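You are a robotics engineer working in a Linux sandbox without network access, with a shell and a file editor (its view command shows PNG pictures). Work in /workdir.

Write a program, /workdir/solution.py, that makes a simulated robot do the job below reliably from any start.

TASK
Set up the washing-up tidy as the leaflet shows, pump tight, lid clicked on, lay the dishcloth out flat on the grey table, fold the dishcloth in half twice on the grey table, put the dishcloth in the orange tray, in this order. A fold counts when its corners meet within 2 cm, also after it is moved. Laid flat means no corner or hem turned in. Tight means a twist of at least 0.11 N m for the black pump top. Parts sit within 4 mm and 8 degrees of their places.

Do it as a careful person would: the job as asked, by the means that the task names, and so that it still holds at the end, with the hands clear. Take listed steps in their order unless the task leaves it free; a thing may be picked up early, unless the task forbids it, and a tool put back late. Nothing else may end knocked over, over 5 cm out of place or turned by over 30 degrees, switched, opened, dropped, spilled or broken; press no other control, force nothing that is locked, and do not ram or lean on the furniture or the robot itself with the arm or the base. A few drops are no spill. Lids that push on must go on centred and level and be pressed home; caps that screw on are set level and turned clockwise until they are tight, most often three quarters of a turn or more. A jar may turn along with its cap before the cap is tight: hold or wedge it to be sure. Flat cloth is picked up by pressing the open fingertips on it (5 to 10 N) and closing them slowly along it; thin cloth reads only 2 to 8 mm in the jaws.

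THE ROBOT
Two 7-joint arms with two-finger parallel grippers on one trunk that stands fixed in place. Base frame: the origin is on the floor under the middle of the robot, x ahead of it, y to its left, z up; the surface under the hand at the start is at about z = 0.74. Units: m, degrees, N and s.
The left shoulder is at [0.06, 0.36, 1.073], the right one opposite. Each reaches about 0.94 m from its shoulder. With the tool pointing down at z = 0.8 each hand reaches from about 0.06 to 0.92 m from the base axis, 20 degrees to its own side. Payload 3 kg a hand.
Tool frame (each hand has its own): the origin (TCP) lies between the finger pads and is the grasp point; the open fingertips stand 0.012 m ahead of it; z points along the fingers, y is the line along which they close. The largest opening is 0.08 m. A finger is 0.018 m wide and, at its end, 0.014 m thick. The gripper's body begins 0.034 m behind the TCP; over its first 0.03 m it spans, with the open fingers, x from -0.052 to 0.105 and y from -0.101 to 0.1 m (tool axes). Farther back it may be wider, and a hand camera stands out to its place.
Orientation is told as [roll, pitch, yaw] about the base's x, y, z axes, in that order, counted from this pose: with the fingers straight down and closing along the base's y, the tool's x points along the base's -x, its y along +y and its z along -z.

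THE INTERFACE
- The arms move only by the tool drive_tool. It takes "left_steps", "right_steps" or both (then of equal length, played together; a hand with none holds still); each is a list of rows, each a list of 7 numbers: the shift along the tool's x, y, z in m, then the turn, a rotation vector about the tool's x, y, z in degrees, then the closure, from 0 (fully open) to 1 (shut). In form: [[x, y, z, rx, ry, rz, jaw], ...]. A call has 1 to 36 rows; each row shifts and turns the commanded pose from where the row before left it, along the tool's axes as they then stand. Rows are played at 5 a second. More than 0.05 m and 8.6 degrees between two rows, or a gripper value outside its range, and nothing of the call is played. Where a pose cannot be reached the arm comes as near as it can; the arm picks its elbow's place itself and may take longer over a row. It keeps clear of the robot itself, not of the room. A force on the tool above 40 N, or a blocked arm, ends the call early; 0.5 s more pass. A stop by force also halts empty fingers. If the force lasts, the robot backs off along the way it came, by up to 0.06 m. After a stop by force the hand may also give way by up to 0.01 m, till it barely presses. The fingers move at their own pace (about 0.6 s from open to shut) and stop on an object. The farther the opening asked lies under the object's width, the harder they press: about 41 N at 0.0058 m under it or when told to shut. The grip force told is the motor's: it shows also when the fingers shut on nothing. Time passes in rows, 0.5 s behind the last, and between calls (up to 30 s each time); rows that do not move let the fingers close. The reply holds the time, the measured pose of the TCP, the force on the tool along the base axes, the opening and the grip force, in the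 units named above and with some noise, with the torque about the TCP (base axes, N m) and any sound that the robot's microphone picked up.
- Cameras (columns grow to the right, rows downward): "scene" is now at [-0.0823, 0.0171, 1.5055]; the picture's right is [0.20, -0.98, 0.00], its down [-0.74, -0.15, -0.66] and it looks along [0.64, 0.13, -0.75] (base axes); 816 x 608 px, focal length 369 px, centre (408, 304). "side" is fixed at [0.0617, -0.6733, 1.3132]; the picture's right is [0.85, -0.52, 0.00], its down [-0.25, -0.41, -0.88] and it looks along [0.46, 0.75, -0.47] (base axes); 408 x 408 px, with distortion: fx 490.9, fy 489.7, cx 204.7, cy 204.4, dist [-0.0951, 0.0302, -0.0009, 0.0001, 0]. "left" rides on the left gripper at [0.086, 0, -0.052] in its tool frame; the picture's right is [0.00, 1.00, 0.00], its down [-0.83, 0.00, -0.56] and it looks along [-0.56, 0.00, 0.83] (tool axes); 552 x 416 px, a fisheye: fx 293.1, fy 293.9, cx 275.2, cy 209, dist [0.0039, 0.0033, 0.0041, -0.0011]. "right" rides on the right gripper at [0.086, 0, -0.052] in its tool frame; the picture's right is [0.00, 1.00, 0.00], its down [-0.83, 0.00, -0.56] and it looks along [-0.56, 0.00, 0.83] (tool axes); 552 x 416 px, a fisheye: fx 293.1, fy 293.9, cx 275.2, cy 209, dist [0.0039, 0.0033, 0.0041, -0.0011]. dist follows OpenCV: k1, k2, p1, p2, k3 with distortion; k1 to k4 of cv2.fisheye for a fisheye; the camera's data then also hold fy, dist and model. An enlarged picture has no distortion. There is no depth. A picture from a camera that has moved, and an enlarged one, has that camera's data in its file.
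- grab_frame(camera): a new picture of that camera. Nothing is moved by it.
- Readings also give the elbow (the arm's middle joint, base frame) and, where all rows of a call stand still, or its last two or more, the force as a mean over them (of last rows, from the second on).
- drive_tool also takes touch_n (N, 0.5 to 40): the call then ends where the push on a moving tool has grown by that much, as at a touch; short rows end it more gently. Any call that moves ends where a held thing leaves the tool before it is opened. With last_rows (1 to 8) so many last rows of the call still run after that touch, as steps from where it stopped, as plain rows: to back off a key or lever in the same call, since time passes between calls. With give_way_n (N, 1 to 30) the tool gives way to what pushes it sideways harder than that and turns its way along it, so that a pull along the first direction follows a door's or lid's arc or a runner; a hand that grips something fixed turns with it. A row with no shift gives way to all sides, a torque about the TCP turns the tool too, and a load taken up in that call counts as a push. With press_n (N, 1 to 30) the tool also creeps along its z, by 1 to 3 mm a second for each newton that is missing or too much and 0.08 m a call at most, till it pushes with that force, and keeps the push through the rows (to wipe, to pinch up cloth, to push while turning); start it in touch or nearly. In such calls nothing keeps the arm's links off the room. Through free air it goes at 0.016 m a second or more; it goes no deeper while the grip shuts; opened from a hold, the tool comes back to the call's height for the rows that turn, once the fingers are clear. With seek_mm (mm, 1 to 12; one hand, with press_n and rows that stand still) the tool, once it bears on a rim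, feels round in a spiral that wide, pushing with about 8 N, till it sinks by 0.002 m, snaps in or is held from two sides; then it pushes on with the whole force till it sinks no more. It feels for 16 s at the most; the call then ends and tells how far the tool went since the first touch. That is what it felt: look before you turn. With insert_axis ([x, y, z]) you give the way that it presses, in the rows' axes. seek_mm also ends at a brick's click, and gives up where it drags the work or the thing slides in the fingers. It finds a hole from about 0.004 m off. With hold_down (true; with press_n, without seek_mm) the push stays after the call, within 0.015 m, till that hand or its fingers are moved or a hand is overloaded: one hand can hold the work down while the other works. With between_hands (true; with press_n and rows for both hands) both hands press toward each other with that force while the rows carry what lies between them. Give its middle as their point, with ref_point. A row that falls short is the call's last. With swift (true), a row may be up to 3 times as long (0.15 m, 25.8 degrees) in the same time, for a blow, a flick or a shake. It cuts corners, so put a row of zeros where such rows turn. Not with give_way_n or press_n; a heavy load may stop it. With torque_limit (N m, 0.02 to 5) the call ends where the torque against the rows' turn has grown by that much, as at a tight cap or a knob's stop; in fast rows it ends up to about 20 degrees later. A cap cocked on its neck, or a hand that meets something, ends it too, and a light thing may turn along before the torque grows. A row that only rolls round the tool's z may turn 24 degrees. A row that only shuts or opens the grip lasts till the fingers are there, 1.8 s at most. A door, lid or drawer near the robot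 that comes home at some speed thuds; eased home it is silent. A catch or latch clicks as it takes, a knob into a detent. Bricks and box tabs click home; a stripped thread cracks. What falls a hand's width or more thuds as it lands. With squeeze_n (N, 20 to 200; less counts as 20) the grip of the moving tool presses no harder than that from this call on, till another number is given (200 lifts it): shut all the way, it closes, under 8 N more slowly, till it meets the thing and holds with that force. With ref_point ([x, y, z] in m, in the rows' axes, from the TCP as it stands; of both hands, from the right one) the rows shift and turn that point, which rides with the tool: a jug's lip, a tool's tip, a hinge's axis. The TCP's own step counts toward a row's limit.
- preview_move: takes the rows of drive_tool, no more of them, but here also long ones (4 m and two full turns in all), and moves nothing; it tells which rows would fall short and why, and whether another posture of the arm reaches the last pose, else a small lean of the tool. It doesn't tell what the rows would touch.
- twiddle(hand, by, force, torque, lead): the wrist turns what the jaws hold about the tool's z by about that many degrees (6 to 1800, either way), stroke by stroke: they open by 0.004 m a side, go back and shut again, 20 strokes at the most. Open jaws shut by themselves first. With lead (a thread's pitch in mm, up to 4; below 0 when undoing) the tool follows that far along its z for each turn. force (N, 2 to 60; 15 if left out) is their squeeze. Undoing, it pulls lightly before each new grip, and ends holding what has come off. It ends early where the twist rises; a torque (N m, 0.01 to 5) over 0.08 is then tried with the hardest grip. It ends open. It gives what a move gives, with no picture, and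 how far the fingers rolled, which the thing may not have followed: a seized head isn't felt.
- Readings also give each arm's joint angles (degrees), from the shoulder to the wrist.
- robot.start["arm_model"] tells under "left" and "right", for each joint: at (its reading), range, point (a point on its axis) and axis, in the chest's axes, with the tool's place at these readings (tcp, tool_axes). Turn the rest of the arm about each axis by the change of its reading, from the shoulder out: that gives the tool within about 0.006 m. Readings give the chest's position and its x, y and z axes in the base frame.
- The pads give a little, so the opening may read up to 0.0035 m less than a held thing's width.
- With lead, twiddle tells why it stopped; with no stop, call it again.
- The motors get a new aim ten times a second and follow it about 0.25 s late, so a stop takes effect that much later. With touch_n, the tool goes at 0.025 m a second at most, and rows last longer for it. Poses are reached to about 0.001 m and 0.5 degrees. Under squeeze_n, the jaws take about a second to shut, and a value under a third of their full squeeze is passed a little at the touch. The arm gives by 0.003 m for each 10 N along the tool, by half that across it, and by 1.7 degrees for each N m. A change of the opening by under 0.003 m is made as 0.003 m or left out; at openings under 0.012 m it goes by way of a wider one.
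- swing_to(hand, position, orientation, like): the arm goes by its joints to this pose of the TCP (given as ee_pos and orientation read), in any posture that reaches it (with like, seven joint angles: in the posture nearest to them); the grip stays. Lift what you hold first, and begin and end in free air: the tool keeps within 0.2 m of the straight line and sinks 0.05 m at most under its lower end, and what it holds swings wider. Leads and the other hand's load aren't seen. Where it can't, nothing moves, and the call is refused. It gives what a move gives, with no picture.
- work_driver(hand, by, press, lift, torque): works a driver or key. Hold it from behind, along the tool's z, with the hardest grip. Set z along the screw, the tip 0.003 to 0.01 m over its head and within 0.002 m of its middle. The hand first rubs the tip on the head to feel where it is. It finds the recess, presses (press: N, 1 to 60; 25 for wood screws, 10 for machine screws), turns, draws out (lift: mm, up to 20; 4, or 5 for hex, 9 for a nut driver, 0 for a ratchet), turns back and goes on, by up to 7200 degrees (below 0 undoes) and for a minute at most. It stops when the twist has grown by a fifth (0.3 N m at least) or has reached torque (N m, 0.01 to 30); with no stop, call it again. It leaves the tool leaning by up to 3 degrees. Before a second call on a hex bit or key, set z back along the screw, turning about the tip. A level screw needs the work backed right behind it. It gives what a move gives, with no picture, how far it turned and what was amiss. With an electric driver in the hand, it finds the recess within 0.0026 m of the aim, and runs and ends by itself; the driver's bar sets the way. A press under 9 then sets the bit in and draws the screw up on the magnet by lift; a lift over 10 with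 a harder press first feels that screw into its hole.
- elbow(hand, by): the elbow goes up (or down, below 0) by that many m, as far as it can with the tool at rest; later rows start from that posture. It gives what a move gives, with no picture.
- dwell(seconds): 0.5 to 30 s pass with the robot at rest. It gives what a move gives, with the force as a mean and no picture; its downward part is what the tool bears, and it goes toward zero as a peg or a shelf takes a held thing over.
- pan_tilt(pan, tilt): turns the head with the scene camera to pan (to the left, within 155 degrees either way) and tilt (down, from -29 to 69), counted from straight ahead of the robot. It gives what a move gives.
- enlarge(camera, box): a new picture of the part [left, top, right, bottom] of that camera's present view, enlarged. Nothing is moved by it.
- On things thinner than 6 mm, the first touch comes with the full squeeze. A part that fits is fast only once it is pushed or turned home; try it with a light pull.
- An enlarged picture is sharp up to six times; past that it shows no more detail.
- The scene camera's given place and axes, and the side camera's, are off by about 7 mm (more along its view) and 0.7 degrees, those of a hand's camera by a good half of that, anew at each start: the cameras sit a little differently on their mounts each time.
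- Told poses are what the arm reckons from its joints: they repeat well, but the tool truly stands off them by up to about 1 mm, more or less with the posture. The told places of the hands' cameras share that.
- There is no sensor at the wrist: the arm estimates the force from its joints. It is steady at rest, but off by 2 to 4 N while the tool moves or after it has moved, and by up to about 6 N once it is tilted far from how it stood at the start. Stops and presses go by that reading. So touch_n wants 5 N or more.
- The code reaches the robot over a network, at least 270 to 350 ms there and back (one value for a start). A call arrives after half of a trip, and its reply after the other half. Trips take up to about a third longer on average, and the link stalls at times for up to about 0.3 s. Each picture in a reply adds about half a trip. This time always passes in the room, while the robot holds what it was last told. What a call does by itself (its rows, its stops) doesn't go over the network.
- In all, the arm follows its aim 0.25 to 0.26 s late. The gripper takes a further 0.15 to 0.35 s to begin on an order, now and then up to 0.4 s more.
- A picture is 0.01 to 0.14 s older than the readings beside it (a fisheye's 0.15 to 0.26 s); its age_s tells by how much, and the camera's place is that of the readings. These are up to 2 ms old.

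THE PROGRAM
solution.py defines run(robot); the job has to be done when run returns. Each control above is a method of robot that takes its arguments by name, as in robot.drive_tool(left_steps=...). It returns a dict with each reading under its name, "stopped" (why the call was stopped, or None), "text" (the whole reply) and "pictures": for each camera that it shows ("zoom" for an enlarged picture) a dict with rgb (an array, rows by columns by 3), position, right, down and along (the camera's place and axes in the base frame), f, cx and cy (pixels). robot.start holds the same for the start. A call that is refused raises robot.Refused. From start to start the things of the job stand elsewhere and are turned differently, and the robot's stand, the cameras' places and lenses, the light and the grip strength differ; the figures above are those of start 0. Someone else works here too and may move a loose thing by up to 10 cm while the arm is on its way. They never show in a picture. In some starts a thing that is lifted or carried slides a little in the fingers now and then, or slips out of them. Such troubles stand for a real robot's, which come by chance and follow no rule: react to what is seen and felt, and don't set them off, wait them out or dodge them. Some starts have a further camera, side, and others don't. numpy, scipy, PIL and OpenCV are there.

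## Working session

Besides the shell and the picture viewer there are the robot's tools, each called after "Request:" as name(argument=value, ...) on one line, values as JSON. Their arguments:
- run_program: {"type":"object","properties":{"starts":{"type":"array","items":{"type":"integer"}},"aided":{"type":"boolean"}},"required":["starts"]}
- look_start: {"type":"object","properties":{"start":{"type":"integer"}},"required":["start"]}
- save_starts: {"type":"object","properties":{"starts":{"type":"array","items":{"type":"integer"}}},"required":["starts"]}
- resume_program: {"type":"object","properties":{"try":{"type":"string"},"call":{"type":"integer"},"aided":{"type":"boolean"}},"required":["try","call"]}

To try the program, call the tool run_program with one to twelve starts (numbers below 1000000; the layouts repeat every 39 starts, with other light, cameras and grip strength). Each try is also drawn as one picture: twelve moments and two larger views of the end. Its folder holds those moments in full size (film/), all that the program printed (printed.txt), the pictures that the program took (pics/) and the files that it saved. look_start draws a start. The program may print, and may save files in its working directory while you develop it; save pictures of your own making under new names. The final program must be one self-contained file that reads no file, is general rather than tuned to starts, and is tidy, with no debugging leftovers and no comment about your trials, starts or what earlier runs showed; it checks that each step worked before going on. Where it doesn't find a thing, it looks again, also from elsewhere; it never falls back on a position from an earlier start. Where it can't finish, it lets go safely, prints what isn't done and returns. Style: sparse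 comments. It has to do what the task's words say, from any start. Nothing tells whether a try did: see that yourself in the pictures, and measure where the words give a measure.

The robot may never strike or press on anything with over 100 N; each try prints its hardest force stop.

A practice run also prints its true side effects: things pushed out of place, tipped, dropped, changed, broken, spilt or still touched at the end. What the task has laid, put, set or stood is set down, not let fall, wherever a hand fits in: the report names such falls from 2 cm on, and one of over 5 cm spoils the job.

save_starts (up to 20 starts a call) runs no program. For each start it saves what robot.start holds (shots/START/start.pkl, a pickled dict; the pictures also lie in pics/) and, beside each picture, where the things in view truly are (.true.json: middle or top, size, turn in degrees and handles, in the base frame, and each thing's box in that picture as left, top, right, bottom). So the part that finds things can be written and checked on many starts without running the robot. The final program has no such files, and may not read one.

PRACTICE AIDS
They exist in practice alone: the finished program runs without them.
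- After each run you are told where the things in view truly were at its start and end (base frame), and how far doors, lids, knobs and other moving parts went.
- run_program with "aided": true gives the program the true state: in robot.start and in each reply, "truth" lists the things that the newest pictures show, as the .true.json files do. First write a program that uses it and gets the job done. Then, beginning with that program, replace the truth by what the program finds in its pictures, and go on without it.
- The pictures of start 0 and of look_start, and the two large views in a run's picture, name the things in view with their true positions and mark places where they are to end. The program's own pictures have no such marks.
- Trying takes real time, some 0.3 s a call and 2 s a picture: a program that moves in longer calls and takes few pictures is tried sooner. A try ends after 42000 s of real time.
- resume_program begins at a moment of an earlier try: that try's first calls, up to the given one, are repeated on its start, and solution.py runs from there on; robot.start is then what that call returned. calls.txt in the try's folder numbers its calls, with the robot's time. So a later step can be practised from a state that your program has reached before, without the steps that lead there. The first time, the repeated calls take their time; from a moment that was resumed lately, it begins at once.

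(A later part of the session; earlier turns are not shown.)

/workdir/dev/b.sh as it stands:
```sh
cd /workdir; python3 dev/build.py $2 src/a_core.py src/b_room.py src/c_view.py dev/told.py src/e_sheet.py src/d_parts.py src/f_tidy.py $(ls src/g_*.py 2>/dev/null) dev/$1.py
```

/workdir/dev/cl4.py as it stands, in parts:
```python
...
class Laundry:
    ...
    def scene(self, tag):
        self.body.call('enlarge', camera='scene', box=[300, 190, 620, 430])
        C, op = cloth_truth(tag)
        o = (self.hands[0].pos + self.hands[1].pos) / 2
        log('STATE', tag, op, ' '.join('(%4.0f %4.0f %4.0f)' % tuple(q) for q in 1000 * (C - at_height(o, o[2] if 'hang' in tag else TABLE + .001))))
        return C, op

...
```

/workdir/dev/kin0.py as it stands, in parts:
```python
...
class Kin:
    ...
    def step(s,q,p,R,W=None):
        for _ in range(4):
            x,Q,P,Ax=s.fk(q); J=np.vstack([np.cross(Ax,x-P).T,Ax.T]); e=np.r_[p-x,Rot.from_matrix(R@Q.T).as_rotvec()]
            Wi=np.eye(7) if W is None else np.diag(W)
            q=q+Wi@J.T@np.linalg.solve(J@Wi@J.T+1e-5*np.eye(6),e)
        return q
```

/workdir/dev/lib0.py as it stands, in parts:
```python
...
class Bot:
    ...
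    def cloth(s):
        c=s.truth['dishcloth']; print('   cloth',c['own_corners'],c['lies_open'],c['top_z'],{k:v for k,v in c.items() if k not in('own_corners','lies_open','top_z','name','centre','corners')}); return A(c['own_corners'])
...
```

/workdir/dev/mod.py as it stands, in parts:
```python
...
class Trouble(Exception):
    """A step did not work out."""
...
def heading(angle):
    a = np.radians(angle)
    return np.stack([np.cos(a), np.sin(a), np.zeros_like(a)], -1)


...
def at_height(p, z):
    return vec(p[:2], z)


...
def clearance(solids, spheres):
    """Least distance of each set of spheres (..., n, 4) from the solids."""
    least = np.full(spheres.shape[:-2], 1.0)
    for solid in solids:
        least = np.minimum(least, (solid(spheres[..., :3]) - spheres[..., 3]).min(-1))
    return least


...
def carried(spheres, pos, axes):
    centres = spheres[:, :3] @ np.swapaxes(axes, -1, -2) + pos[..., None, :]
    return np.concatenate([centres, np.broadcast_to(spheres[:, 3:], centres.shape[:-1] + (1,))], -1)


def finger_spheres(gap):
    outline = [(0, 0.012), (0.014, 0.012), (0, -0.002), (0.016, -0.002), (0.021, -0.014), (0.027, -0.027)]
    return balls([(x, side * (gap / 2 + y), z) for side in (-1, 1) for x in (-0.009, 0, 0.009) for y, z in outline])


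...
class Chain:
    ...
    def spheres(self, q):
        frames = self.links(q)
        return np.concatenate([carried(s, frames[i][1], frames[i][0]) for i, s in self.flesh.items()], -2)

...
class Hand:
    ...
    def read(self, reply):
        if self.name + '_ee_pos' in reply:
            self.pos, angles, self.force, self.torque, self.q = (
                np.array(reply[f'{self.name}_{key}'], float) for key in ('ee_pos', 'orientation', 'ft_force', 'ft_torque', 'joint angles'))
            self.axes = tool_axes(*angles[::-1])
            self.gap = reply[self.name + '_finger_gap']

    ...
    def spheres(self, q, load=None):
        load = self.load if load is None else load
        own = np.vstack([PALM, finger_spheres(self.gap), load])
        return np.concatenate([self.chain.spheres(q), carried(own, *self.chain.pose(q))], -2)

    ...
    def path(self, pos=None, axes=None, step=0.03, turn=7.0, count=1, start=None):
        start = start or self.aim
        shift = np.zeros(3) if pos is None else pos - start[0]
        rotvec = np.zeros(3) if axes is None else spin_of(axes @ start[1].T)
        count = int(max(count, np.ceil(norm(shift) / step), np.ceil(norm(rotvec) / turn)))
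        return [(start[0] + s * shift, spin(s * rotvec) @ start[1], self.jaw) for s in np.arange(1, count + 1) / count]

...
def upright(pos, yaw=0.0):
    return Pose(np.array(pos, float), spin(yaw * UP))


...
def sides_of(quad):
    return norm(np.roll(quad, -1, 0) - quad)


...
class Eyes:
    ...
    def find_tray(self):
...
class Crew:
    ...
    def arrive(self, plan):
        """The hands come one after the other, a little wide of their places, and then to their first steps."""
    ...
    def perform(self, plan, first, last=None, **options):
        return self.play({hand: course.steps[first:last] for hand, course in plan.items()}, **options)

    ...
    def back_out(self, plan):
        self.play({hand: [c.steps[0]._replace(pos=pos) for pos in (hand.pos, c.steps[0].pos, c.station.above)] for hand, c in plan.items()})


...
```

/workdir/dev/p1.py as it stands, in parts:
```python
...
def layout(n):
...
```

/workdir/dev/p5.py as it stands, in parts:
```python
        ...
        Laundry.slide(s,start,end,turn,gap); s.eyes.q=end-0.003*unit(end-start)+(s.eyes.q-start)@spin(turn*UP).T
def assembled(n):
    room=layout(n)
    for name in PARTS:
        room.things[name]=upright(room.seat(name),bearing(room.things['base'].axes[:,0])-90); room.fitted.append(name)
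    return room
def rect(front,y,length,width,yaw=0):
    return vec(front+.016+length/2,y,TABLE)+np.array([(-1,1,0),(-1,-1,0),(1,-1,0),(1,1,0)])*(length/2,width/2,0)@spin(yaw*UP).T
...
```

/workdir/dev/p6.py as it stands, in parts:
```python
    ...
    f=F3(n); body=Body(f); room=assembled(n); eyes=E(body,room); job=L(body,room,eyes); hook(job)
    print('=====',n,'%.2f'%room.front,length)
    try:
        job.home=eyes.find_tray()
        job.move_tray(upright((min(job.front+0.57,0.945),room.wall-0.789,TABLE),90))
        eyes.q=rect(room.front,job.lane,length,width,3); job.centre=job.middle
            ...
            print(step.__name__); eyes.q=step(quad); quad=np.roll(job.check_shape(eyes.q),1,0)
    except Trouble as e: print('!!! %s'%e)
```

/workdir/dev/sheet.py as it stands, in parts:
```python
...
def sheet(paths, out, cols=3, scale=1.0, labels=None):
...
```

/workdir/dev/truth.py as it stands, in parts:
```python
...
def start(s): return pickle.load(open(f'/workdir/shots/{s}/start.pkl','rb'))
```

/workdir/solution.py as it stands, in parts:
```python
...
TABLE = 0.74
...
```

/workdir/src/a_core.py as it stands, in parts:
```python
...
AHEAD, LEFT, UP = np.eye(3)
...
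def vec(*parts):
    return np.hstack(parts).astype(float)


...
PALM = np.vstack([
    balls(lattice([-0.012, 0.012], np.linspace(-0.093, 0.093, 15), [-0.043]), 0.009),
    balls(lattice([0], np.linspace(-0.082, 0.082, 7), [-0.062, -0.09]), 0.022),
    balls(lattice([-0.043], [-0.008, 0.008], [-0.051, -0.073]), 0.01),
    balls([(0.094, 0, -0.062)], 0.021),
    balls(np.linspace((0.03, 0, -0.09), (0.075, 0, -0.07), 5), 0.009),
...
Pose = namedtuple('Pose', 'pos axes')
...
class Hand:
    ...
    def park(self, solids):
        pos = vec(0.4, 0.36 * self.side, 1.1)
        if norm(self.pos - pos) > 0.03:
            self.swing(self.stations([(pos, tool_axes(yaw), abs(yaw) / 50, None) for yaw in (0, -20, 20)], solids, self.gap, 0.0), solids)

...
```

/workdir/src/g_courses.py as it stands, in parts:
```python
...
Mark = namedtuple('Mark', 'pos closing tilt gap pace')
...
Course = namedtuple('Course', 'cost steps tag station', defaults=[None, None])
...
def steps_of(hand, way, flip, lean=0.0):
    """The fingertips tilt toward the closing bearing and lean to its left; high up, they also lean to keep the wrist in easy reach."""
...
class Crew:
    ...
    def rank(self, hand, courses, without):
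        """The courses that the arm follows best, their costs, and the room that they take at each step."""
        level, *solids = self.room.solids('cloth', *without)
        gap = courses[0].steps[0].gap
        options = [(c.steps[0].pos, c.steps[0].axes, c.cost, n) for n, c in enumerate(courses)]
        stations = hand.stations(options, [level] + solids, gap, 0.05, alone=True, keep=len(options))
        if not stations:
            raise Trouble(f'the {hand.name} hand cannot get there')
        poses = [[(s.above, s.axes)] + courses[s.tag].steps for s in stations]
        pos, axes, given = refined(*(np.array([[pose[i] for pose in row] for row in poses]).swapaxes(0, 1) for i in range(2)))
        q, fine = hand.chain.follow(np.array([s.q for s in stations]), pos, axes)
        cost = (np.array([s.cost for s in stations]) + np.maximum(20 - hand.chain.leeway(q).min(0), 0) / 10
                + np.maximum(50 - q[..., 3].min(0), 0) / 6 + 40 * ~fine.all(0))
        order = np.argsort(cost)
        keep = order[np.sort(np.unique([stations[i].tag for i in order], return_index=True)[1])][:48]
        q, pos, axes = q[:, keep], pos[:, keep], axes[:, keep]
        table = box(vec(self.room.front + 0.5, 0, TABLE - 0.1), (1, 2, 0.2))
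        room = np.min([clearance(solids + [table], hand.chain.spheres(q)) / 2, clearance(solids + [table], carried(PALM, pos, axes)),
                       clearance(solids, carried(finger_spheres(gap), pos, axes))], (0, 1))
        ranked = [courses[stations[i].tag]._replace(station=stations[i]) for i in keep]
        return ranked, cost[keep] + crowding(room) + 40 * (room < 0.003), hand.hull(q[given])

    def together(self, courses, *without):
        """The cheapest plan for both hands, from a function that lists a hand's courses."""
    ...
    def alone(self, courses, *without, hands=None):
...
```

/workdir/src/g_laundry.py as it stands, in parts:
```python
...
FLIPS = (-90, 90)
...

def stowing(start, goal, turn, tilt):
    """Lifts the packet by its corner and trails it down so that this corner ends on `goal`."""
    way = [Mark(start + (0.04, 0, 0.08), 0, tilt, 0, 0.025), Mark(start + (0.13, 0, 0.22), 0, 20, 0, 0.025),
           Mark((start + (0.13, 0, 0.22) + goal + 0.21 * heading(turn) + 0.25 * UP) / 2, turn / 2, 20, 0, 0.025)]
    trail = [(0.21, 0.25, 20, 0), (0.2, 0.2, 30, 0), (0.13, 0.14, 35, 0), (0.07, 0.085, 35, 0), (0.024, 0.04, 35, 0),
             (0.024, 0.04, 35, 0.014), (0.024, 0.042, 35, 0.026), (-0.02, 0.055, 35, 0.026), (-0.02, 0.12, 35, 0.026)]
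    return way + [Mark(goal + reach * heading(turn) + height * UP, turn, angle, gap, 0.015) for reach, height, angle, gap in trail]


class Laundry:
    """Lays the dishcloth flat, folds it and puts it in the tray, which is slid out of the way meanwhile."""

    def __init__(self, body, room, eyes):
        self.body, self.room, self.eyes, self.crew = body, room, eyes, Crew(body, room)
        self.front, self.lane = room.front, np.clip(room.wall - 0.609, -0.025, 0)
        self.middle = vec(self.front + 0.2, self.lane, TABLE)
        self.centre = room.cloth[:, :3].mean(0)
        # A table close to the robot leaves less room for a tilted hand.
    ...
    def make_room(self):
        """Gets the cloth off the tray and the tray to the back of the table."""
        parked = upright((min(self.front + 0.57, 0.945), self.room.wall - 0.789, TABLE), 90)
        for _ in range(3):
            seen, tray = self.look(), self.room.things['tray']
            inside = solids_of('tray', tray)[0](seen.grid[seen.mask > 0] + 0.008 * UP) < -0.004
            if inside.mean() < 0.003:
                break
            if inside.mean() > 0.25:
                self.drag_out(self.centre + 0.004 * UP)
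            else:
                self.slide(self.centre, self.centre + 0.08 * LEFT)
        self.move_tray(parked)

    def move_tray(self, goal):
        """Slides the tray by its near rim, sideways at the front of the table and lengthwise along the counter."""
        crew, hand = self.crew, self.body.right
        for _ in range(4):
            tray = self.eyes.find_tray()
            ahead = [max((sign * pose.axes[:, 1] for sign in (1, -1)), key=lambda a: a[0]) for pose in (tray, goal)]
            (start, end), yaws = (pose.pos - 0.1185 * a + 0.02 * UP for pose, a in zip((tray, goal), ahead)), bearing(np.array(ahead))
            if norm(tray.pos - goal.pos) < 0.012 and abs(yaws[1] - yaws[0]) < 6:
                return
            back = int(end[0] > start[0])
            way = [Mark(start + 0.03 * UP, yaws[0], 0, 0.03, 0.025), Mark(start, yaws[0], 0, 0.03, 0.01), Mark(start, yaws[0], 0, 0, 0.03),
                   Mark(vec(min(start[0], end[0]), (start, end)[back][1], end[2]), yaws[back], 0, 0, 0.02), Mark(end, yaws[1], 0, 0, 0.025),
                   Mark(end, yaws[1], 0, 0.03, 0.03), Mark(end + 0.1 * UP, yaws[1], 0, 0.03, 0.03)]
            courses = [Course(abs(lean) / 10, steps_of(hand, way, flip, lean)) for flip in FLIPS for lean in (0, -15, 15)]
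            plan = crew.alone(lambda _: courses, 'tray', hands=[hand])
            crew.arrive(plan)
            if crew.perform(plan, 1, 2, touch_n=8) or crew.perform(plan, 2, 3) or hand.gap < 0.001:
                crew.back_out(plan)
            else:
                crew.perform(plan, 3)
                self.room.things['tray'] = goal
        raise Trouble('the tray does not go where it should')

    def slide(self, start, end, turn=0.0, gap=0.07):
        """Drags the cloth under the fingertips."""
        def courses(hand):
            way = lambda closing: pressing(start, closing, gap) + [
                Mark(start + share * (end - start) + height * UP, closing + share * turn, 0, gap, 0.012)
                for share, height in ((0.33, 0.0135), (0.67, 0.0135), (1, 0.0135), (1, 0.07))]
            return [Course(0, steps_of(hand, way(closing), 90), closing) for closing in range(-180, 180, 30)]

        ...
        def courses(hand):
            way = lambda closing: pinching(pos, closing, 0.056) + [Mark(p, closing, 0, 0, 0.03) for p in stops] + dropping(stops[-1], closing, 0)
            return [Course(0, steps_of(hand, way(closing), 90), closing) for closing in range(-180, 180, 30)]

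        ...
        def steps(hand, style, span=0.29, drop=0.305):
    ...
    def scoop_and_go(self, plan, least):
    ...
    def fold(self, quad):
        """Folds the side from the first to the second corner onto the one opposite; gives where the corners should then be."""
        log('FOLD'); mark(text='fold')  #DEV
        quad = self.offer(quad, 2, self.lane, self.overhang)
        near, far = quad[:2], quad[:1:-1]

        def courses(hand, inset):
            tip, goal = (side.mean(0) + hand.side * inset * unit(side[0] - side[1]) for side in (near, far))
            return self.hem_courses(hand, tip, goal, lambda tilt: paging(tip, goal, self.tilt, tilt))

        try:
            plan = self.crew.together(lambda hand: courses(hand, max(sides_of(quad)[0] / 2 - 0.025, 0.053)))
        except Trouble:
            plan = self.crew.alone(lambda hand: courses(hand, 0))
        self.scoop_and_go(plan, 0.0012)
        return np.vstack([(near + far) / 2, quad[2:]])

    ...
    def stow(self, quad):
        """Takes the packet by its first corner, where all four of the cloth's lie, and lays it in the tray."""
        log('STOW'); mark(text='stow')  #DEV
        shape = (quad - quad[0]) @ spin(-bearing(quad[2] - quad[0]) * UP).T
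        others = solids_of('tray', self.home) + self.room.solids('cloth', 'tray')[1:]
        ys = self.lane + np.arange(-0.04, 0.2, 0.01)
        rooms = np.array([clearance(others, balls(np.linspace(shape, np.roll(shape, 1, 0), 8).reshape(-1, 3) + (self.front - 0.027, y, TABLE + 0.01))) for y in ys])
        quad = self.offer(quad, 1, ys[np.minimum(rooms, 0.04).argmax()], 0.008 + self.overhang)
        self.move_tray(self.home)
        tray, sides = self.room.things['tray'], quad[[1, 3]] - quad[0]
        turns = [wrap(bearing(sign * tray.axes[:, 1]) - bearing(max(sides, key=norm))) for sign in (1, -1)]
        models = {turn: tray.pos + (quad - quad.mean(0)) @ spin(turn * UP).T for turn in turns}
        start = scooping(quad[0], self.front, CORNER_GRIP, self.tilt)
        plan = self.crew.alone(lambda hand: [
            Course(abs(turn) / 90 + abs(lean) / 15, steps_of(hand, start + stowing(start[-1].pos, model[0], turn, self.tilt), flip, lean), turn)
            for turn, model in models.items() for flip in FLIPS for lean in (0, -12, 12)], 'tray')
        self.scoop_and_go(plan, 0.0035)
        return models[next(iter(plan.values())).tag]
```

```bash
cd /workdir && python3 - <<'EOF'
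p='src/g_courses.py'; s=open(p).read()
old=s[s.index("        room = np.min([clearance(solids + [table], hand.chain"):s.index("        ranked = [")]
new='''        fingers = np.array([carried(finger_spheres(step.gap), pos[i], axes[i]) for step, i in zip(courses[0].steps, given[1:])])
        room = np.vstack([clearance(solids + [table], hand.chain.spheres(q)) / 2, clearance(solids + [table], carried(PALM, pos, axes)),
                          clearance(solids, fingers)]).min(0)
'''
s=s.replace(old,new)
s=s.replace("        gap = courses[0].steps[0].gap\n","").replace("[level] + solids, gap, 0.05","[level] + solids, courses[0].steps[0].gap, 0.05")
open(p,'w').write(s)
p='src/g_laundry.py'; s=open(p).read()
old=s[s.index("        try:\n            plan = self.crew.together(lambda hand: courses(hand, max"):s.index("        self.scoop_and_go(plan, 0.0012)\n        return np.vstack")]
new='''        half = sides_of(quad)[0] / 2
        plan = self.crew.together(lambda hand: courses(hand, half - 0.025)) if half > 0.1 else self.crew.alone(lambda hand: courses(hand, 0))
'''
s=s.replace(old,new)
s=s.replace("min(self.front + 0.57, 0.945)","min(self.front + 0.55, 0.94)").replace("for flip in FLIPS for lean in (0, -15, 15)]","for flip in FLIPS for lean in (0, -8, 8, -16, 16)]")
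old=s[s.index("def stowing"):s.index("class Laundry")]
new='''def stowing(start, goal, turn, tilt, end_tilt):
    """Lifts the packet by its corner and trails it down so that this corner ends on `goal`."""
    lifted, over = start + (0.13, 0, 0.22), goal + 0.21 * heading(turn) + 0.25 * UP
    way = [Mark(start + (0.04, 0, 0.08), 0, tilt, 0, 0.025)] + [Mark(lifted + s * (over - lifted), s * turn, 15, 0, 0.025) for s in (0, 0.5, 1)]
    trail = [(0.2, 0.2, 0), (0.13, 0.14, 0), (0.07, 0.085, 0), (0.024, 0.04, 0), (0.024, 0.04, 0.014), (0.024, 0.042, 0.026),
             (-0.02, 0.055, 0.026), (-0.02, 0.12, 0.026)]
    return way + [Mark(goal + reach * heading(turn) + height * UP, turn, end_tilt, gap, 0.015) for reach, height, gap in trail]


'''
s=s.replace(old,new)
old=s[s.index("        plan = self.crew.alone(lambda hand: [\n            Course(abs(turn) / 90"):]
new='''        ways = {(turn, tilt): start + stowing(start[-1].pos, model[0], turn, self.tilt, tilt) for turn, model in models.items() for tilt in (35, 20, 5)}
        plan = self.crew.alone(lambda hand: [
            Course(abs(turn) / 90 + (35 - tilt) / 10 + abs(lean) / 15, steps_of(hand, way, flip, np.interp(range(len(way)), [8, 11], [0, lean])), (turn, tilt, lean))
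            for (turn, tilt), way in ways.items() for flip in FLIPS for lean in (0, -12, 12, -24, 24)], 'tray')
        self.scoop_and_go(plan, 0.0035)
        return models[next(iter(plan.values())).tag[0]]
'''
s=s.replace(old,new)
open(p,'w').write(s)
p='dev/p5.py'; s=open(p).read()
s=s.replace("min(job.front+0.57,0.945)","min(job.front+0.55,0.94)")
s=s.replace("""def assembled(n):
    room=layout(n)
""","""def assembled(n):
    room=layout(n)
    if os.environ.get('MOVE'):
        r=np.random.default_rng(n+100*int(os.environ['MOVE'])); d=vec(r.choice([.241,.291,.341,.391,.441])-room.front,r.choice([.549,.599,.649])-room.wall,0)
        room.front+=d[0]; room.wall+=d[1]; room.things={k:Pose(p.pos+d,p.axes) for k,p in room.things.items()}; room.cloth[:,:3]+=d
""").replace("'%.2f'%room.front,","'%.2f %.2f'%(room.front,room.wall),")
open(p,'w').write(s)
p='dev/p6.py'; s=open(p).read()
s=s.replace("min(job.front+0.57,0.945)","min(job.front+0.55,0.94)")
open(p,'w').write(s)
EOF
sh dev/b.sh r_cloth mod; cd dev; (OMP_NUM_THREADS=1 python3 p5.py 0 1 2 3 4 5 6 7 8 9 > /tmp/a.txt &  OMP_NUM_THREADS=1 python3 p5.py 10 11 12 13 14 15 16 17 18 19 > /tmp/b.txt; wait); cat /tmp/a.txt /tmp/b.txt | sed 's/(-*90,/(/g; s/apart //g; s/both //g; s/\(\.[0-9][0-9][0-9]\)[0-9]*/\1/g' | cut -c1-200
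```

```text
0 0.39 0.60 0.33 t 226 cpu 5 T | 6.6 (0,12) (0,12) 0.018 | F | 2.5 (0,25) (0,25) 0.050 | F | S
0 0.39 0.60 0.275 t 238 cpu 6 T | 3.9 (0,25) (-9,25) 0.039 | F | 2.9 (0,25) (-9,25) 0.080 | F | S
1 0.29 0.55 0.33 t 225 cpu 5 T | 12.4 (9,0) (-9,12) 0.008 | F | 6.7 (0,25) (0,25) 0.021 | F | S
1 0.29 0.55 0.275 t 225 cpu 8 T | 9.7 (17,12) (-9,25) 0.020 | F | 7.4 (0,25) (-9,25) 0.056 | F | S | !!! there is no free way for the left arm
2 0.29 0.55 0.33 t 225 cpu 5 T | 12.3 (9,0) (-9,12) 0.009 | F | 6.6 (0,25) (0,25) 0.021 | F | S
2 0.29 0.55 0.275 t 230 cpu 8 T | 9.7 (17,12) (-9,25) 0.020 | F | 7.4 (0,25) (-9,25) 0.057 | F | S | !!! there is no free way for the left arm
3 0.29 0.55 0.33 t 223 cpu 5 T | 12.4 (9,0) (-9,12) 0.009 | F | 6.7 (0,25) (0,25) 0.021 | F | S
3 0.29 0.55 0.275 t 230 cpu 5 T | 9.7 (17,12) (-9,25) 0.020 | F | 7.4 (0,25) (-9,25) 0.057 | F | S
4 0.39 0.65 0.33 t 191 cpu 4 T | 7.8 (0,12) (-9,0) 0.024 | F | 3.9 (0,25) (-9,25) 0.021 | F | S | !!! neither hand can do that
4 0.39 0.65 0.275 t 182 cpu 4 T | 6.6 (0,25) (-25,12) 0.018 | F | 4.3 (0,25) (-25,25) 0.037 | F | S | !!! neither hand can do that
5 0.34 0.60 0.33 t 223 cpu 5 T | 8.0 (0,0) (0,12) 0.023 | F | 3.9 (0,25) (0,25) 0.040 | F | S
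5 0.34 0.60 0.275 t 235 cpu 5 T | 6.4 (9,25) (-9,25) 0.018 | F | 5.6 (9,25) (-9,25) 0.046 | F | S
6 0.34 0.55 0.33 t 219 cpu 5 T | 10.1 (9,0) (-9,12) 0.008 | F | 5.4 (9,25) (0,25) 0.014 | F | S
6 0.34 0.55 0.275 t 227 cpu 5 T | 7.2 (9,25) (-9,25) 0.018 | F | 4.8 (0,25) (-9,25) 0.072 | F | S
7 0.34 0.60 0.33 t 226 cpu 5 T | 8.0 (0,0) (0,12) 0.023 | F | 3.9 (0,25) (0,25) 0.041 | F | S
7 0.34 0.60 0.275 t 242 cpu 5 T | 5.8 (0,25) (-9,25) 0.028 | F | 5.6 (9,25) (-9,25) 0.046 | F | S
8 0.24 0.60 0.33 t 226 cpu 5 T | 12.2 (9,0) (-9,12) 0.031 | F | 9.5 (0,12) (0,25) 0.017 | F | S
8 0.24 0.60 0.275 t 228 cpu 5 T | 11.0 (9,25) (-17,25) 0.015 | F | 9.6 (0,25) (-17,25) 0.033 | F | S
9 0.39 0.55 0.33 t 221 cpu 5 T | 7.7 (0,12) (0,12) 0.018 | F | 2.6 (0,25) (0,25) 0.050 | F | S
9 0.39 0.55 0.275 t 227 cpu 5 T | 4.2 (9,25) (0,25) 0.037 | F | 2.9 (0,25) (-9,25) 0.080 | F | S | right 4.4 ((-137.194),20,12)
10 0.29 0.60 0.33 t 232 cpu 5 T | 11.8 (9,0) (-9,12) 0.008 | F | 6.8 (0,25) (0,25) 0.020 | F | S
10 0.29 0.60 0.275 t 242 cpu 7 T | 9.5 (9,12) (-9,25) 0.024 | F | 7.1 (0,25) (0,25) 0.073 | F | S | left 4.5 ((39.805),35,-24)
11 0.29 0.55 0.33 t 222 cpu 5 T | 12.4 (9,0) (-9,12) 0.009 | F | 6.7 (0,25) (0,25) 0.021 | F | S
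11 0.29 0.55 0.275 t 230 cpu 5 T | 9.7 (17,12) (-9,25) 0.020 | F | 7.5 (0,25) (-9,25) 0.057 | F | S
12 0.44 0.55 0.33 t 224 cpu 6 T | 13.5 (0,0) (25,12) 0.092 | F | 4.7 (0,12) (0,12) 0.058 | F | S
12 0.44 0.55 0.275 t 214 cpu 8 T | 4.6 (0,12) (0,12) 0.077 | F | 2.4 (0,25) (0,25) 0.109 | F | S | !!! there is no free way for the left arm
13 0.34 0.60 0.33 t 225 cpu 5 T | 8.0 (0,0) (0,12) 0.023 | F | 3.9 (0,25) (0,25) 0.041 | F | S
13 0.34 0.60 0.275 t 237 cpu 6 T | 5.8 (0,25) (-9,25) 0.028 | F | 5.6 (9,25) (-9,25) 0.046 | F | S
14 0.39 0.55 0.33 t 224 cpu 5 T | 7.8 (9,0) (0,12) 0.021 | F | 2.7 (0,25) (0,25) 0.050 | F | S
14 0.39 0.55 0.275 t 225 cpu 5 T | 4.2 (9,25) (0,25) 0.037 | F | 2.9 (0,25) (-9,25) 0.080 | F | S
15 0.29 0.55 0.33 t 230 cpu 5 T | 12.4 (9,0) (-9,12) 0.008 | F | 6.6 (0,25) (0,25) 0.021 | F | S
15 0.29 0.55 0.275 t 230 cpu 5 T | 9.7 (17,12) (-9,25) 0.020 | F | 7.4 (0,25) (-9,25) 0.057 | F | S
16 0.39 0.60 0.33 t 228 cpu 5 T | 6.6 (0,12) (0,12) 0.018 | F | 2.5 (0,25) (0,25) 0.050 | F | S
16 0.39 0.60 0.275 t 240 cpu 5 T | 3.9 (0,25) (-9,25) 0.039 | F | 2.9 (0,25) (-9,25) 0.080 | F | S | right 6.3 ((-145.194),5,12)
17 0.29 0.55 0.33 t 231 cpu 6 T | 12.3 (9,0) (-9,12) 0.009 | F | 6.6 (0,25) (0,25) 0.021 | F | S
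17 0.29 0.55 0.275 t 231 cpu 5 T | 9.7 (17,12) (-9,25) 0.020 | F | 7.4 (0,25) (-9,25) 0.057 | F | S
18 0.29 0.55 0.33 t 225 cpu 5 T | 12.3 (9,0) (-9,12) 0.009 | F | 8.2 (9,12) (0,25) 0.023 | F | S
18 0.29 0.55 0.275 t 225 cpu 5 T | 9.7 (17,12) (-9,25) 0.020 | F | 7.5 (0,25) (-9,25) 0.057 | F | S
19 0.39 0.60 0.33 t 229 cpu 5 T | 6.6 (0,12) (0,12) 0.018 | F | 2.5 (0,25) (0,25) 0.050 | F | S
19 0.39 0.60 0.275 t 236 cpu 5 T | 4.2 (0,25) (-9,25) 0.039 | F | 2.9 (0,25) (-9,25) 0.080 | F | S
```

```bash
cd /workdir/dev && sed -i "s/    except Trouble as e: print('!!! %s'%e)/    except Trouble as e:\n        import traceback; print('!!! %s'%e,[f.name for f in traceback.extract_tb(e.__traceback__)]); [print(h.name,h.pos.round(3),h.q.round(),'room',np.round([clearance([s],h.spheres(h.q)) for s in room.solids()[:8]+[h.other.bulk()]],3)) for h in job.crew.hands]/" p6.py && OMP_NUM_THREADS=1 python3 p6.py f 1 12 4 | cut -c1-200; sed -n '/^class Eyes/,/def explore/p;/def find_tray/,$p' ../src/d_parts.py | head -120
```

```text
===== 1 0.29 0.33
fold
   PLAN both 6.6 (-90, 0, 25) (90, 0, 25) apart 0.021
fold
stow
===== 1 0.29 0.275
fold
   PLAN both 7.4 (-90, 0, 25) (90, -9, 25) apart 0.056
fold
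stow
!!! there is no free way for the left arm ['<module>', 'check_shape', 'look', 'find_cloth', 'visit', 'swing']
left [ 0.461 -0.217  0.86 ] [ 78.  46. -20.  89. -27.  52.  20.] room [0.093 0.188 0.479 0.042 0.231 0.096 0.325 0.138 0.011]
right [ 0.4  -0.36  1.1 ] [ 17. -40. -15. 150. -10.  70.   9.] room [0.338 0.801 0.547 0.158 0.338 0.215 0.541 0.406 0.021]
===== 12 0.44 0.33
fold
   PLAN both 4.7 (-90, 0, 12) (90, 0, 12) apart 0.058
fold
stow
===== 12 0.44 0.275
fold
   PLAN both 2.3 (-90, 0, 25) (90, 0, 25) apart 0.109
fold
stow
!!! there is no free way for the left arm ['<module>', 'check_shape', 'look', 'find_cloth', 'visit', 'swing']
left [ 0.557 -0.282  0.86 ] [ 69.  56. -18.  74. -37.  34.  28.] room [0.086 0.196 0.547 0.006 0.259 0.144 0.417 0.153 0.005]
right [ 0.4  -0.36  1.1 ] [ 17. -40. -15. 150. -10.  70.   9.] room [0.338 0.801 0.697 0.158 0.338 0.215 0.67  0.432 0.016]
===== 4 0.39 0.33
fold
   PLAN both 3.9 (-90, 0, 25) (90, -9, 25) apart 0.021
fold
stow
  right 10 courses 5 with stations
    44.6 None st 1.4 bad [4, 6] lee -3 j6@6 elbow 49 arm 0.010(s2@1) palm 0.042(s2@1) fin 0.098(s2@-1)
    45.6 None st 2.7 bad [] lee 14 j6@6 elbow 52 arm 0.002(s2@1) palm 0.014(s2@1) fin 0.095(s2@-1)
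    46.1 None st 0.6 bad [3, 4, 6] lee -17 j6@6 elbow 42 arm 0.012(s2@3) palm 0.054(s20@1) fin 0.102(s2@-1)
    47.7 None st 3.5 bad [] lee 11 j1@1 elbow 48 arm -0.007(s4@4) palm 0.014(s2@1) fin 0.095(s2@-1)
    47.8 None st 2.7 bad [] lee 8 j1@1 elbow 44 arm -0.021(s4@6) palm 0.042(s2@1) fin 0.098(s2@-1)
    48.4 None st 3.2 bad [1] lee 17 j1@1 elbow 29 arm 0.017(s2@3) palm 0.006(s2@-1) fin 0.100(s2@-1)
!!! neither hand can do that ['<module>', 'stow', 'move_tray', 'al', 'alone']
left [ 0.746 -0.028  1.1  ] [29. 35.  0. 70.  0. 58. -1.] room [0.344 0.244 0.301 0.238 0.344 0.247 0.261 0.375 0.243]
right [ 0.4  -0.36  1.1 ] [ -0. -39.  -0. 150.  -0.  69.  -0.] room [0.34  0.877 0.647 0.158 0.34  0.153 0.665 0.499 0.243]
===== 4 0.39 0.275
fold
   PLAN both 4.2 (-90, 0, 25) (90, -25, 25) apart 0.037
fold
stow
  right 10 courses 5 with stations
    44.6 None st 1.4 bad [4, 6] lee -3 j6@6 elbow 49 arm 0.010(s2@1) palm 0.042(s2@1) fin 0.098(s2@-1)
    45.6 None st 2.7 bad [] lee 14 j6@6 elbow 52 arm 0.002(s2@1) palm 0.014(s2@1) fin 0.095(s2@-1)
    46.1 None st 0.6 bad [3, 4, 6] lee -17 j6@6 elbow 42 arm 0.012(s2@3) palm 0.054(s20@1) fin 0.102(s2@-1)
    47.7 None st 3.5 bad [] lee 11 j1@1 elbow 48 arm -0.007(s4@4) palm 0.014(s2@1) fin 0.095(s2@-1)
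    47.8 None st 2.7 bad [] lee 8 j1@1 elbow 44 arm -0.021(s4@6) palm 0.042(s2@1) fin 0.098(s2@-1)
    48.4 None st 3.2 bad [1] lee 17 j1@1 elbow 29 arm 0.017(s2@3) palm 0.006(s2@-1) fin 0.100(s2@-1)
!!! neither hand can do that ['<module>', 'stow', 'move_tray', 'al', 'alone']
left [ 0.724 -0.082  1.1  ] [35. 38.  0. 64. -7. 61. 22.] room [0.341 0.251 0.34  0.198 0.341 0.242 0.301 0.382 0.187]
right [ 0.4  -0.36  1.1 ] [ -0. -39.  -0. 150.  -0.  69.  -0.] room [0.34  0.877 0.647 0.158 0.34  0.153 0.665 0.503 0.187]
class Eyes:
    """Finds things with the left hand's camera."""

    def __init__(self, body, room):
        self.body, self.room, self.hand = body, room, body.left
        self.mount, self.grey = np.zeros(6), None

    def look(self, wide=False):
        reply = self.body.call('grab_frame', camera='left') if wide else self.body.call('enlarge', camera='left', box=[110, 0, 440, 295])
        picture = reply['pictures']['left' if wide else 'zoom']
        if self.grey is None:
            view = View(picture)
            self.grey = np.median(view.sample(ground_grid(vec(0.58, 0.22, TABLE), 0.12, 0.005), shades(view.rgb)), (0, 1))
        return Sight(picture, self.hand.axes, self.mount, self.grey)

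    def visit(self, target, distance, leans=(0, 10, 20), yaws=np.arange(-180, 180, 15.0)):
        solids = self.room.solids()
        self.hand.other.park(solids)
        self.hand.swing(self.hand.stations(viewpoints(target, distance, leans, yaws), solids, self.hand.gap, 0.0), solids)
        return self.look()

    def explore(self):
    def find_tray(self):
        room = self.room
        places = [vec(room.front + x, room.wall - y, TABLE) for x, y in ((0.24, 0.72), (0.42, 0.76), (0.2, 0.6))]
        places.insert(0, room.things['tray'].pos if 'tray' in room.things else places[0])
        for centre, yaw in zip(places, (-45, 0, -30, -60)):
            sight = self.visit(centre, 0.5, (0, 10, 20, 30, 40, 50), yaw + np.array([0, 15, -15, 30, -30]))
            pose, fit = settle('tray', [sight], scan('tray', [sight], centre, 0.2, spin(YAW_STEPS['tray'][:, None] * UP), slack=0.002), 0.006, 4)
            told('tray', pose, fit)  #DEV
            if fit > LEAST_FIT['tray']:
                room.things['tray'] = pose
                return pose
        raise Trouble('the tray is not in view')

    def find_cloth(self, centre):
        room = self.room
        places = [centre] + [vec(room.front + x, room.wall - y, TABLE) for y in (0.55, 0.75, 0.3) for x in (0.3, 0.05)]
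        for _ in range(8):
            centre = places.pop(0) if places else centre
            try:
                outline = Outline(self.visit(centre, 0.47, (0, 10, 20, 30)), centre)
            except Trouble:
                continue
            room.cloth = outline.spheres()
            told_cloth(outline)  #DEV
            if outline.whole:
                return outline
            places.insert(0, outline.centre)
        raise Trouble('cannot find the dishcloth')

    def survey(self, calibrate=False):
        """Finds the base and the parts that are not yet in it, from three sides."""
        room = self.room
        lost = [name for name in ('base', 'bottle', 'dish', 'tin', 'lid', 'block', 'brush', 'pump') if name not in room.fitted]
        for inset, yaws in ((0.25, (0, 80, -150)), (0.4, (-45, 45, -110)), (0.18, (-20, 110, -90))):
            centre, sights = vec(room.front + 0.23, room.wall - inset, TABLE), []
            for distance, leans, yaw in zip((0.5, 0.46, 0.46), ((0, 10, 20), (15, 5, 25), (10, 0, 20)), yaws):
                try:
                    sights.append(self.visit(centre, distance, leans, yaw + np.array([0, 15, -15, 30, -30])))
                except Trouble:
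                    continue
            if len(sights) < 1 + calibrate:
                continue
            wanted, lost = lost, self.find_parts(sights, lost, centre)
            if calibrate:
                self.calibrate(sights)
                self.find_parts(sights, [name for name in wanted if name not in lost])
                calibrate = False
            if not lost:
                return
        raise Trouble('cannot find the ' + ', '.join(lost))

    def find_parts(self, sights, names, centre=None):
        """Searches round `centre`, or only refines what is known; gives the names of the things that do not show."""
        room, lost = self.room, []
        taken = [half_space(vec(room.front, 0, 0), vec(1, 0, 0)), half_space(vec(0, room.wall, 0), vec(0, -1, 0))]
        taken += [solid for name, pose in room.things.items() if name not in names + room.fitted for solid in solids_of(name, pose)]
        for name in names:
            if centre is None:
                guesses = [room.things[name]]
            elif name == 'pump':
                guesses = self.pump_guesses(sights, centre, taken, room.things['block'])
            else:
                guesses = [scan(name, sights, centre, 0.29, spin(YAW_STEPS.get(name, np.zeros(1))[:, None] * UP), taken)]
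            if name == room.offered:
                guesses += [upright(room.seat(name) + high * UP, yaw) for high in (0, PARTS[name].rim)
                            for yaw in range(0, 360, 40 if name == 'pump' else 360)]
            found = [settle(name, sights, guess, 0.008, {'base': 4, 'block': 10, 'pump': 20}.get(name, 0)) for guess in guesses]
            fits = [fit / (0.7 if pose.pos[2] > TABLE + 0.003 and not lies(pose) else 1) for pose, fit in found]
            room.things[name] = found[np.argmax(fits)][0]
            told(name, room.things[name], max(fits))  #DEV
            if name == 'base':
                room.move_base(room.things[name])
            if max(fits) < LEAST_FIT[name]:
                lost.append(name)
            else:
                taken += solids_of(name, room.things[name])
        return lost

    @staticmethod
    def pump_guesses(sights, centre, taken, block):
        turns = [lying(centre, yaw, side, False).axes for yaw in range(0, 360, 15) for side in (1, -1)]
        rough = scan('pump', sights, centre, 0.31, turns, taken, 0.017, 0.004)
        return ([lying(on(rough, COLLAR * UP), bearing(rough.axes[:, 2]), side, tipped) for side in (1, -1) for tipped in (False, True)]
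                + [upright(block.pos + 0.006 * UP, yaw) for yaw in range(0, 360, 40)])

    def calibrate(self, sights):
        """The mount for which all pictures agree on where the rims are."""
        things = self.room.things
        rims = {**{name + ' well': (upright(on(things['base'], (x, 0, 0))), 0.022) for name, (x, _) in WELLS.items()},
                **{name: (things[name], ROUND[name][-1][-1]) for name in ('bottle', 'dish', 'tin', 'lid')}}
        heights = np.array([TABLE + top for _, top in rims.values()])
        found = [[settle(name, [sight], pose, 0.012) for name, (pose, _) in rims.items()] for sight in sights]
        pixels = [sight.project(np.array([at_height(pose.pos, z) for (pose, _), z in zip(row, heights)])) for sight, row in zip(sights, found)]
        trust = np.array([[fit > LEAST_FIT.get(name, 0.4) for name, (_, fit) in zip(rims, row)] for row in found])[..., None] + 1e-6

        def misfit(mount):
            for sight in sights:
                sight.correct(mount)
```

```bash
cd /workdir && python3 - <<'EOF'
p='src/g_laundry.py'; s=open(p).read()
old=s[s.index("            back = int(end[0] > start[0])"):s.index("        raise Trouble('the tray does not go")]
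new='''            back = int(end[0] > start[0])
            bend = vec(min(start[0], end[0]), (start, end)[back][1], end[2]), yaws[back]
            way = lambda pos, yaw: [
                Mark(start + 0.03 * UP, yaws[0], 0, 0.03, 0.025), Mark(start, yaws[0], 0, 0.03, 0.01), Mark(start, yaws[0], 0, 0, 0.03),
                Mark(*bend, 0, 0, 0.02), Mark(pos, yaw, 0, 0, 0.025), Mark(pos, yaw, 0, 0.03, 0.03), Mark(pos + 0.1 * UP, yaw, 0, 0.03, 0.03)]
            courses = [Course(cost + abs(lean) / 10, steps_of(hand, way(*stop), flip, lean), stop)
                       for cost, stop in ((0, (end, yaws[1])), (8, bend)) for flip in FLIPS for lean in (0, -8, 8, -16, 16)]
            plan = crew.alone(lambda _: courses, 'tray', hands=[hand])
            crew.arrive(plan)
            if crew.perform(plan, 1, 2, touch_n=8) or crew.perform(plan, 2, 3) or hand.gap < 0.001:
                crew.back_out(plan)
            else:
                crew.perform(plan, 3)
                pos, yaw = plan[hand].tag
                self.room.things['tray'] = upright(at_height(pos, TABLE) + 0.1185 * heading(yaw), yaw + 90)
'''
s=s.replace(old,new).replace("""        for _ in range(4):
            tray = self.eyes.find_tray()""","""        for _ in range(5):
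            tray = self.eyes.find_tray()""")
open(p,'w').write(s)
EOF
ls start0/pics; python3 -c "
from PIL import Image
a=Image.open('/workdir/start0/pics/000_scene.png'); print(a.size)"
```

```text
000_left.json
000_left.png
000_right.json
000_right.png
000_scene.json
000_scene.png
000_side.json
000_side.png
(816, 608)
```

View /workdir/start0/pics/000_scene.png

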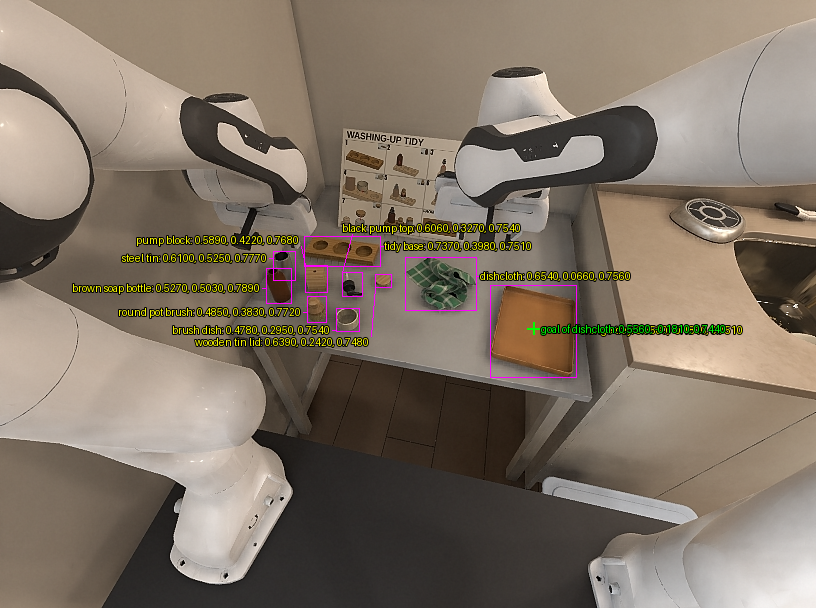

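```bash
cd /workdir && cat dev/sheet.py | head -20; ls shots | tr '\n' ' '; python3 - <<'EOF'
import sys,glob,cv2; sys.path.insert(0,'dev')
from sheet import sheet
fs=[f for n in range(20) for f in glob.glob('shots/%d/pics/*scene.png'%n)]
sheet([cv2.imread(f)[:, 330:] for f in fs],'dev/v/a.png',7,0.42,[f.split('/')[1] for f in fs])
EOF
```

```text
import sys, numpy as np, cv2
def sheet(paths, out, cols=3, scale=1.0, labels=None):
    ims=[]
    for i,p in enumerate(paths):
        im=cv2.imread(p) if isinstance(p,str) else p.copy()
        if scale!=1: im=cv2.resize(im,None,fx=scale,fy=scale,interpolation=cv2.INTER_AREA if scale<1 else cv2.INTER_CUBIC)
        lab=labels[i] if labels else (p.replace('/pics','')[-28:] if isinstance(p,str) else str(i))
        cv2.putText(im,str(lab),(4,14),0,0.45,(0,255,255),1)
        ims.append(im)
    h=max(i.shape[0] for i in ims); w=max(i.shape[1] for i in ims)
    rows=(len(ims)+cols-1)//cols
    S=np.zeros((rows*h,cols*w,3),np.uint8)
    for i,im in enumerate(ims):
        r,c=divmod(i,cols); S[r*h:r*h+im.shape[0],c*w:c*w+im.shape[1]]=im
    cv2.imwrite(out,S)
if __name__=='__main__':
    sheet(sys.argv[4:],sys.argv[1],int(sys.argv[2]),float(sys.argv[3]))
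0 1 10 11 12 13 14 15 16 17 18 19 2 3 4 5 6 7 8 9 
```

View /workdir/dev/v/a.png

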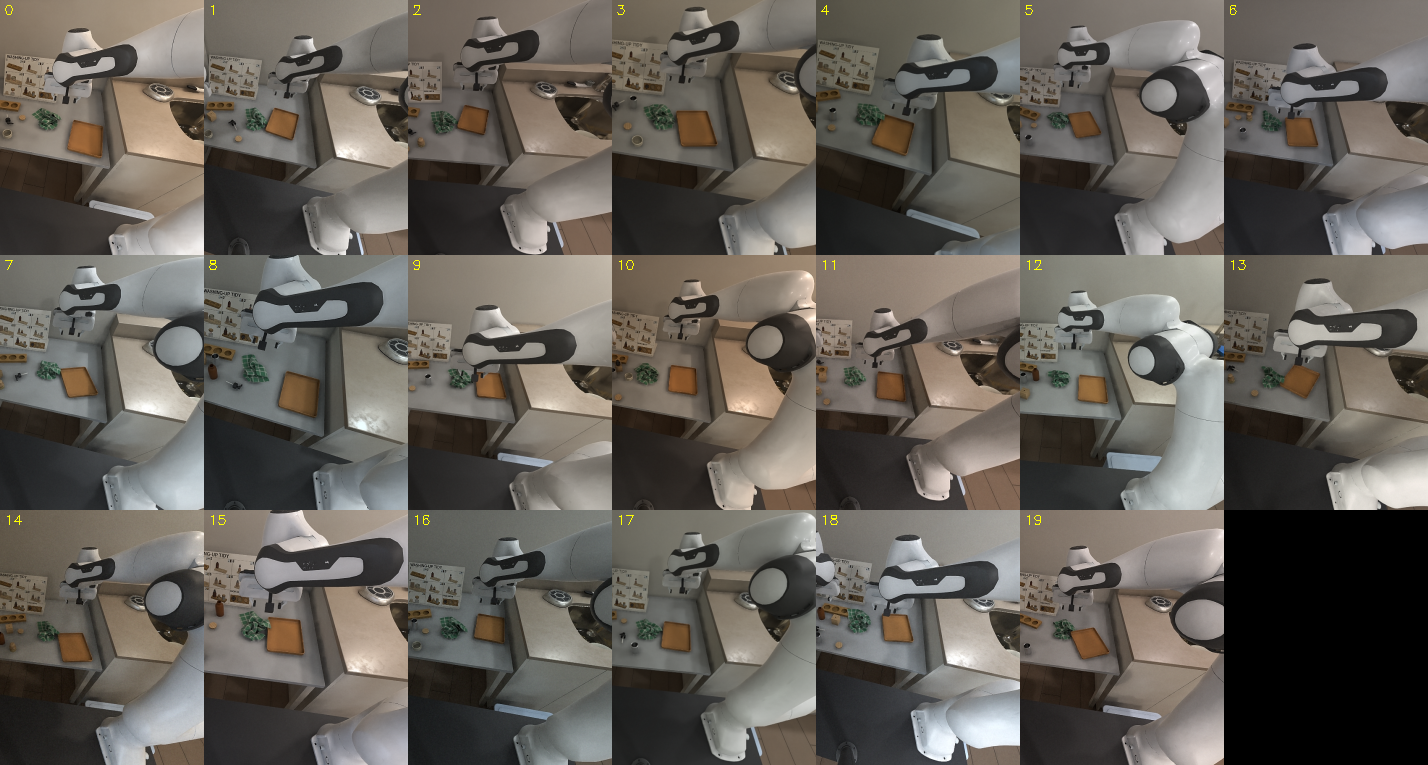

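```bash
cd /workdir && python3 - <<'EOF'
p='src/a_core.py'; s=open(p).read()
s=s.replace("pos = vec(0.4, 0.36 * self.side, 1.1)","pos = vec(0.4, 0.36 if self.side > 0 else -0.48, 1.1)")
open(p,'w').write(s)
EOF
sh dev/b.sh r_cloth mod; cd dev; (OMP_NUM_THREADS=1 python3 p5.py 1 4 12 > /tmp/a.txt; MOVE=1 OMP_NUM_THREADS=1 python3 p5.py 0 1 2 3 4 5 6 7 8 >> /tmp/a.txt &  MOVE=1 OMP_NUM_THREADS=1 python3 p5.py 9 10 11 12 13 14 15 16 17 18 19 > /tmp/b.txt; wait); cat /tmp/a.txt /tmp/b.txt | sed 's/(-*90,/(/g; s/apart //g; s/both //g; s/\(\.[0-9][0-9][0-9]\)[0-9]*/\1/g' | cut -c1-200 | grep -E '!!!|right|left|T \| 1[3-9]'
```

```text
4 0.39 0.65 0.33 t 273 cpu 7 T | 7.8 (0,12) (-9,0) 0.024 | F | 3.9 (0,25) (-9,25) 0.021 | F | S | right 10.7 (array([ 0.456,-0.14      , 0.76      ]),(-1.272e-14))
4 0.39 0.65 0.275 t 271 cpu 6 T | 6.6 (0,25) (-25,12) 0.018 | F | 4.3 (0,25) (-25,25) 0.037 | F | S | right 10.7 (array([ 0.456,-0.14      , 0.76      ]),(-1.272e-14))
12 0.44 0.55 0.33 t 238 cpu 6 T | 13.5 (0,0) (25,12) 0.092 | F | 4.8 (0,12) (0,12) 0.058 | F | S
4 0.39 0.65 0.33 t 273 cpu 6 T | 7.8 (0,12) (-9,0) 0.024 | F | 3.9 (0,25) (-9,25) 0.021 | F | S | right 10.7 (array([ 0.456,-0.14      , 0.76      ]),(-1.272e-14))
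4 0.39 0.65 0.275 t 271 cpu 6 T | 6.6 (0,25) (-25,12) 0.018 | F | 4.3 (0,25) (-25,25) 0.037 | F | S | right 10.7 (array([ 0.456,-0.14      , 0.76      ]),(-1.272e-14))
8 0.24 0.65 0.275 t 55 cpu 1 T | 53.6 (17,25) (-25,25) -0.016 | !!! the hands cannot do that together
10 0.34 0.65 0.275 t 256 cpu 5 T | 8.7 (9,0) (-25,25) 0.027 | F | 7.8 (9,12) (-25,25) 0.023 | F | S | left 4.7 ((39.805),35,-24)
12 0.24 0.55 0.33 t 224 cpu 5 T | 14.3 (9,12) (-17,0) 0.007 | F | 10.7 (0,25) (-17,12) 0.011 | F | S
12 0.24 0.55 0.275 t 224 cpu 5 T | 13.4 (9,12) (-25,25) 0.023 | F | 10.4 (0,25) (-25,25) 0.023 | F | S
14 0.24 0.65 0.275 t 53 cpu 1 T | 53.6 (17,25) (-25,25) -0.016 | !!! the hands cannot do that together
15 0.39 0.65 0.275 t 249 cpu 5 T | 6.6 (0,25) (-25,12) 0.018 | F | 4.3 (0,25) (-25,25) 0.037 | F | S | left 4.1 ((39.805),20,-12)
16 0.29 0.55 0.275 t 232 cpu 5 T | 9.7 (17,12) (-9,25) 0.020 | F | 7.4 (0,25) (-9,25) 0.056 | F | S | right 4.7 ((-145.194),35,12)
17 0.24 0.65 0.275 t 53 cpu 1 T | 53.6 (17,25) (-25,25) -0.016 | !!! the hands cannot do that together
18 0.29 0.65 0.275 t 267 cpu 5 T | 10.8 (9,0) (-25,25) 0.030 | F | 8.1 (0,25) (-25,25) 0.023 | F | S | right 4.9 ((-130.194),20,0)
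```

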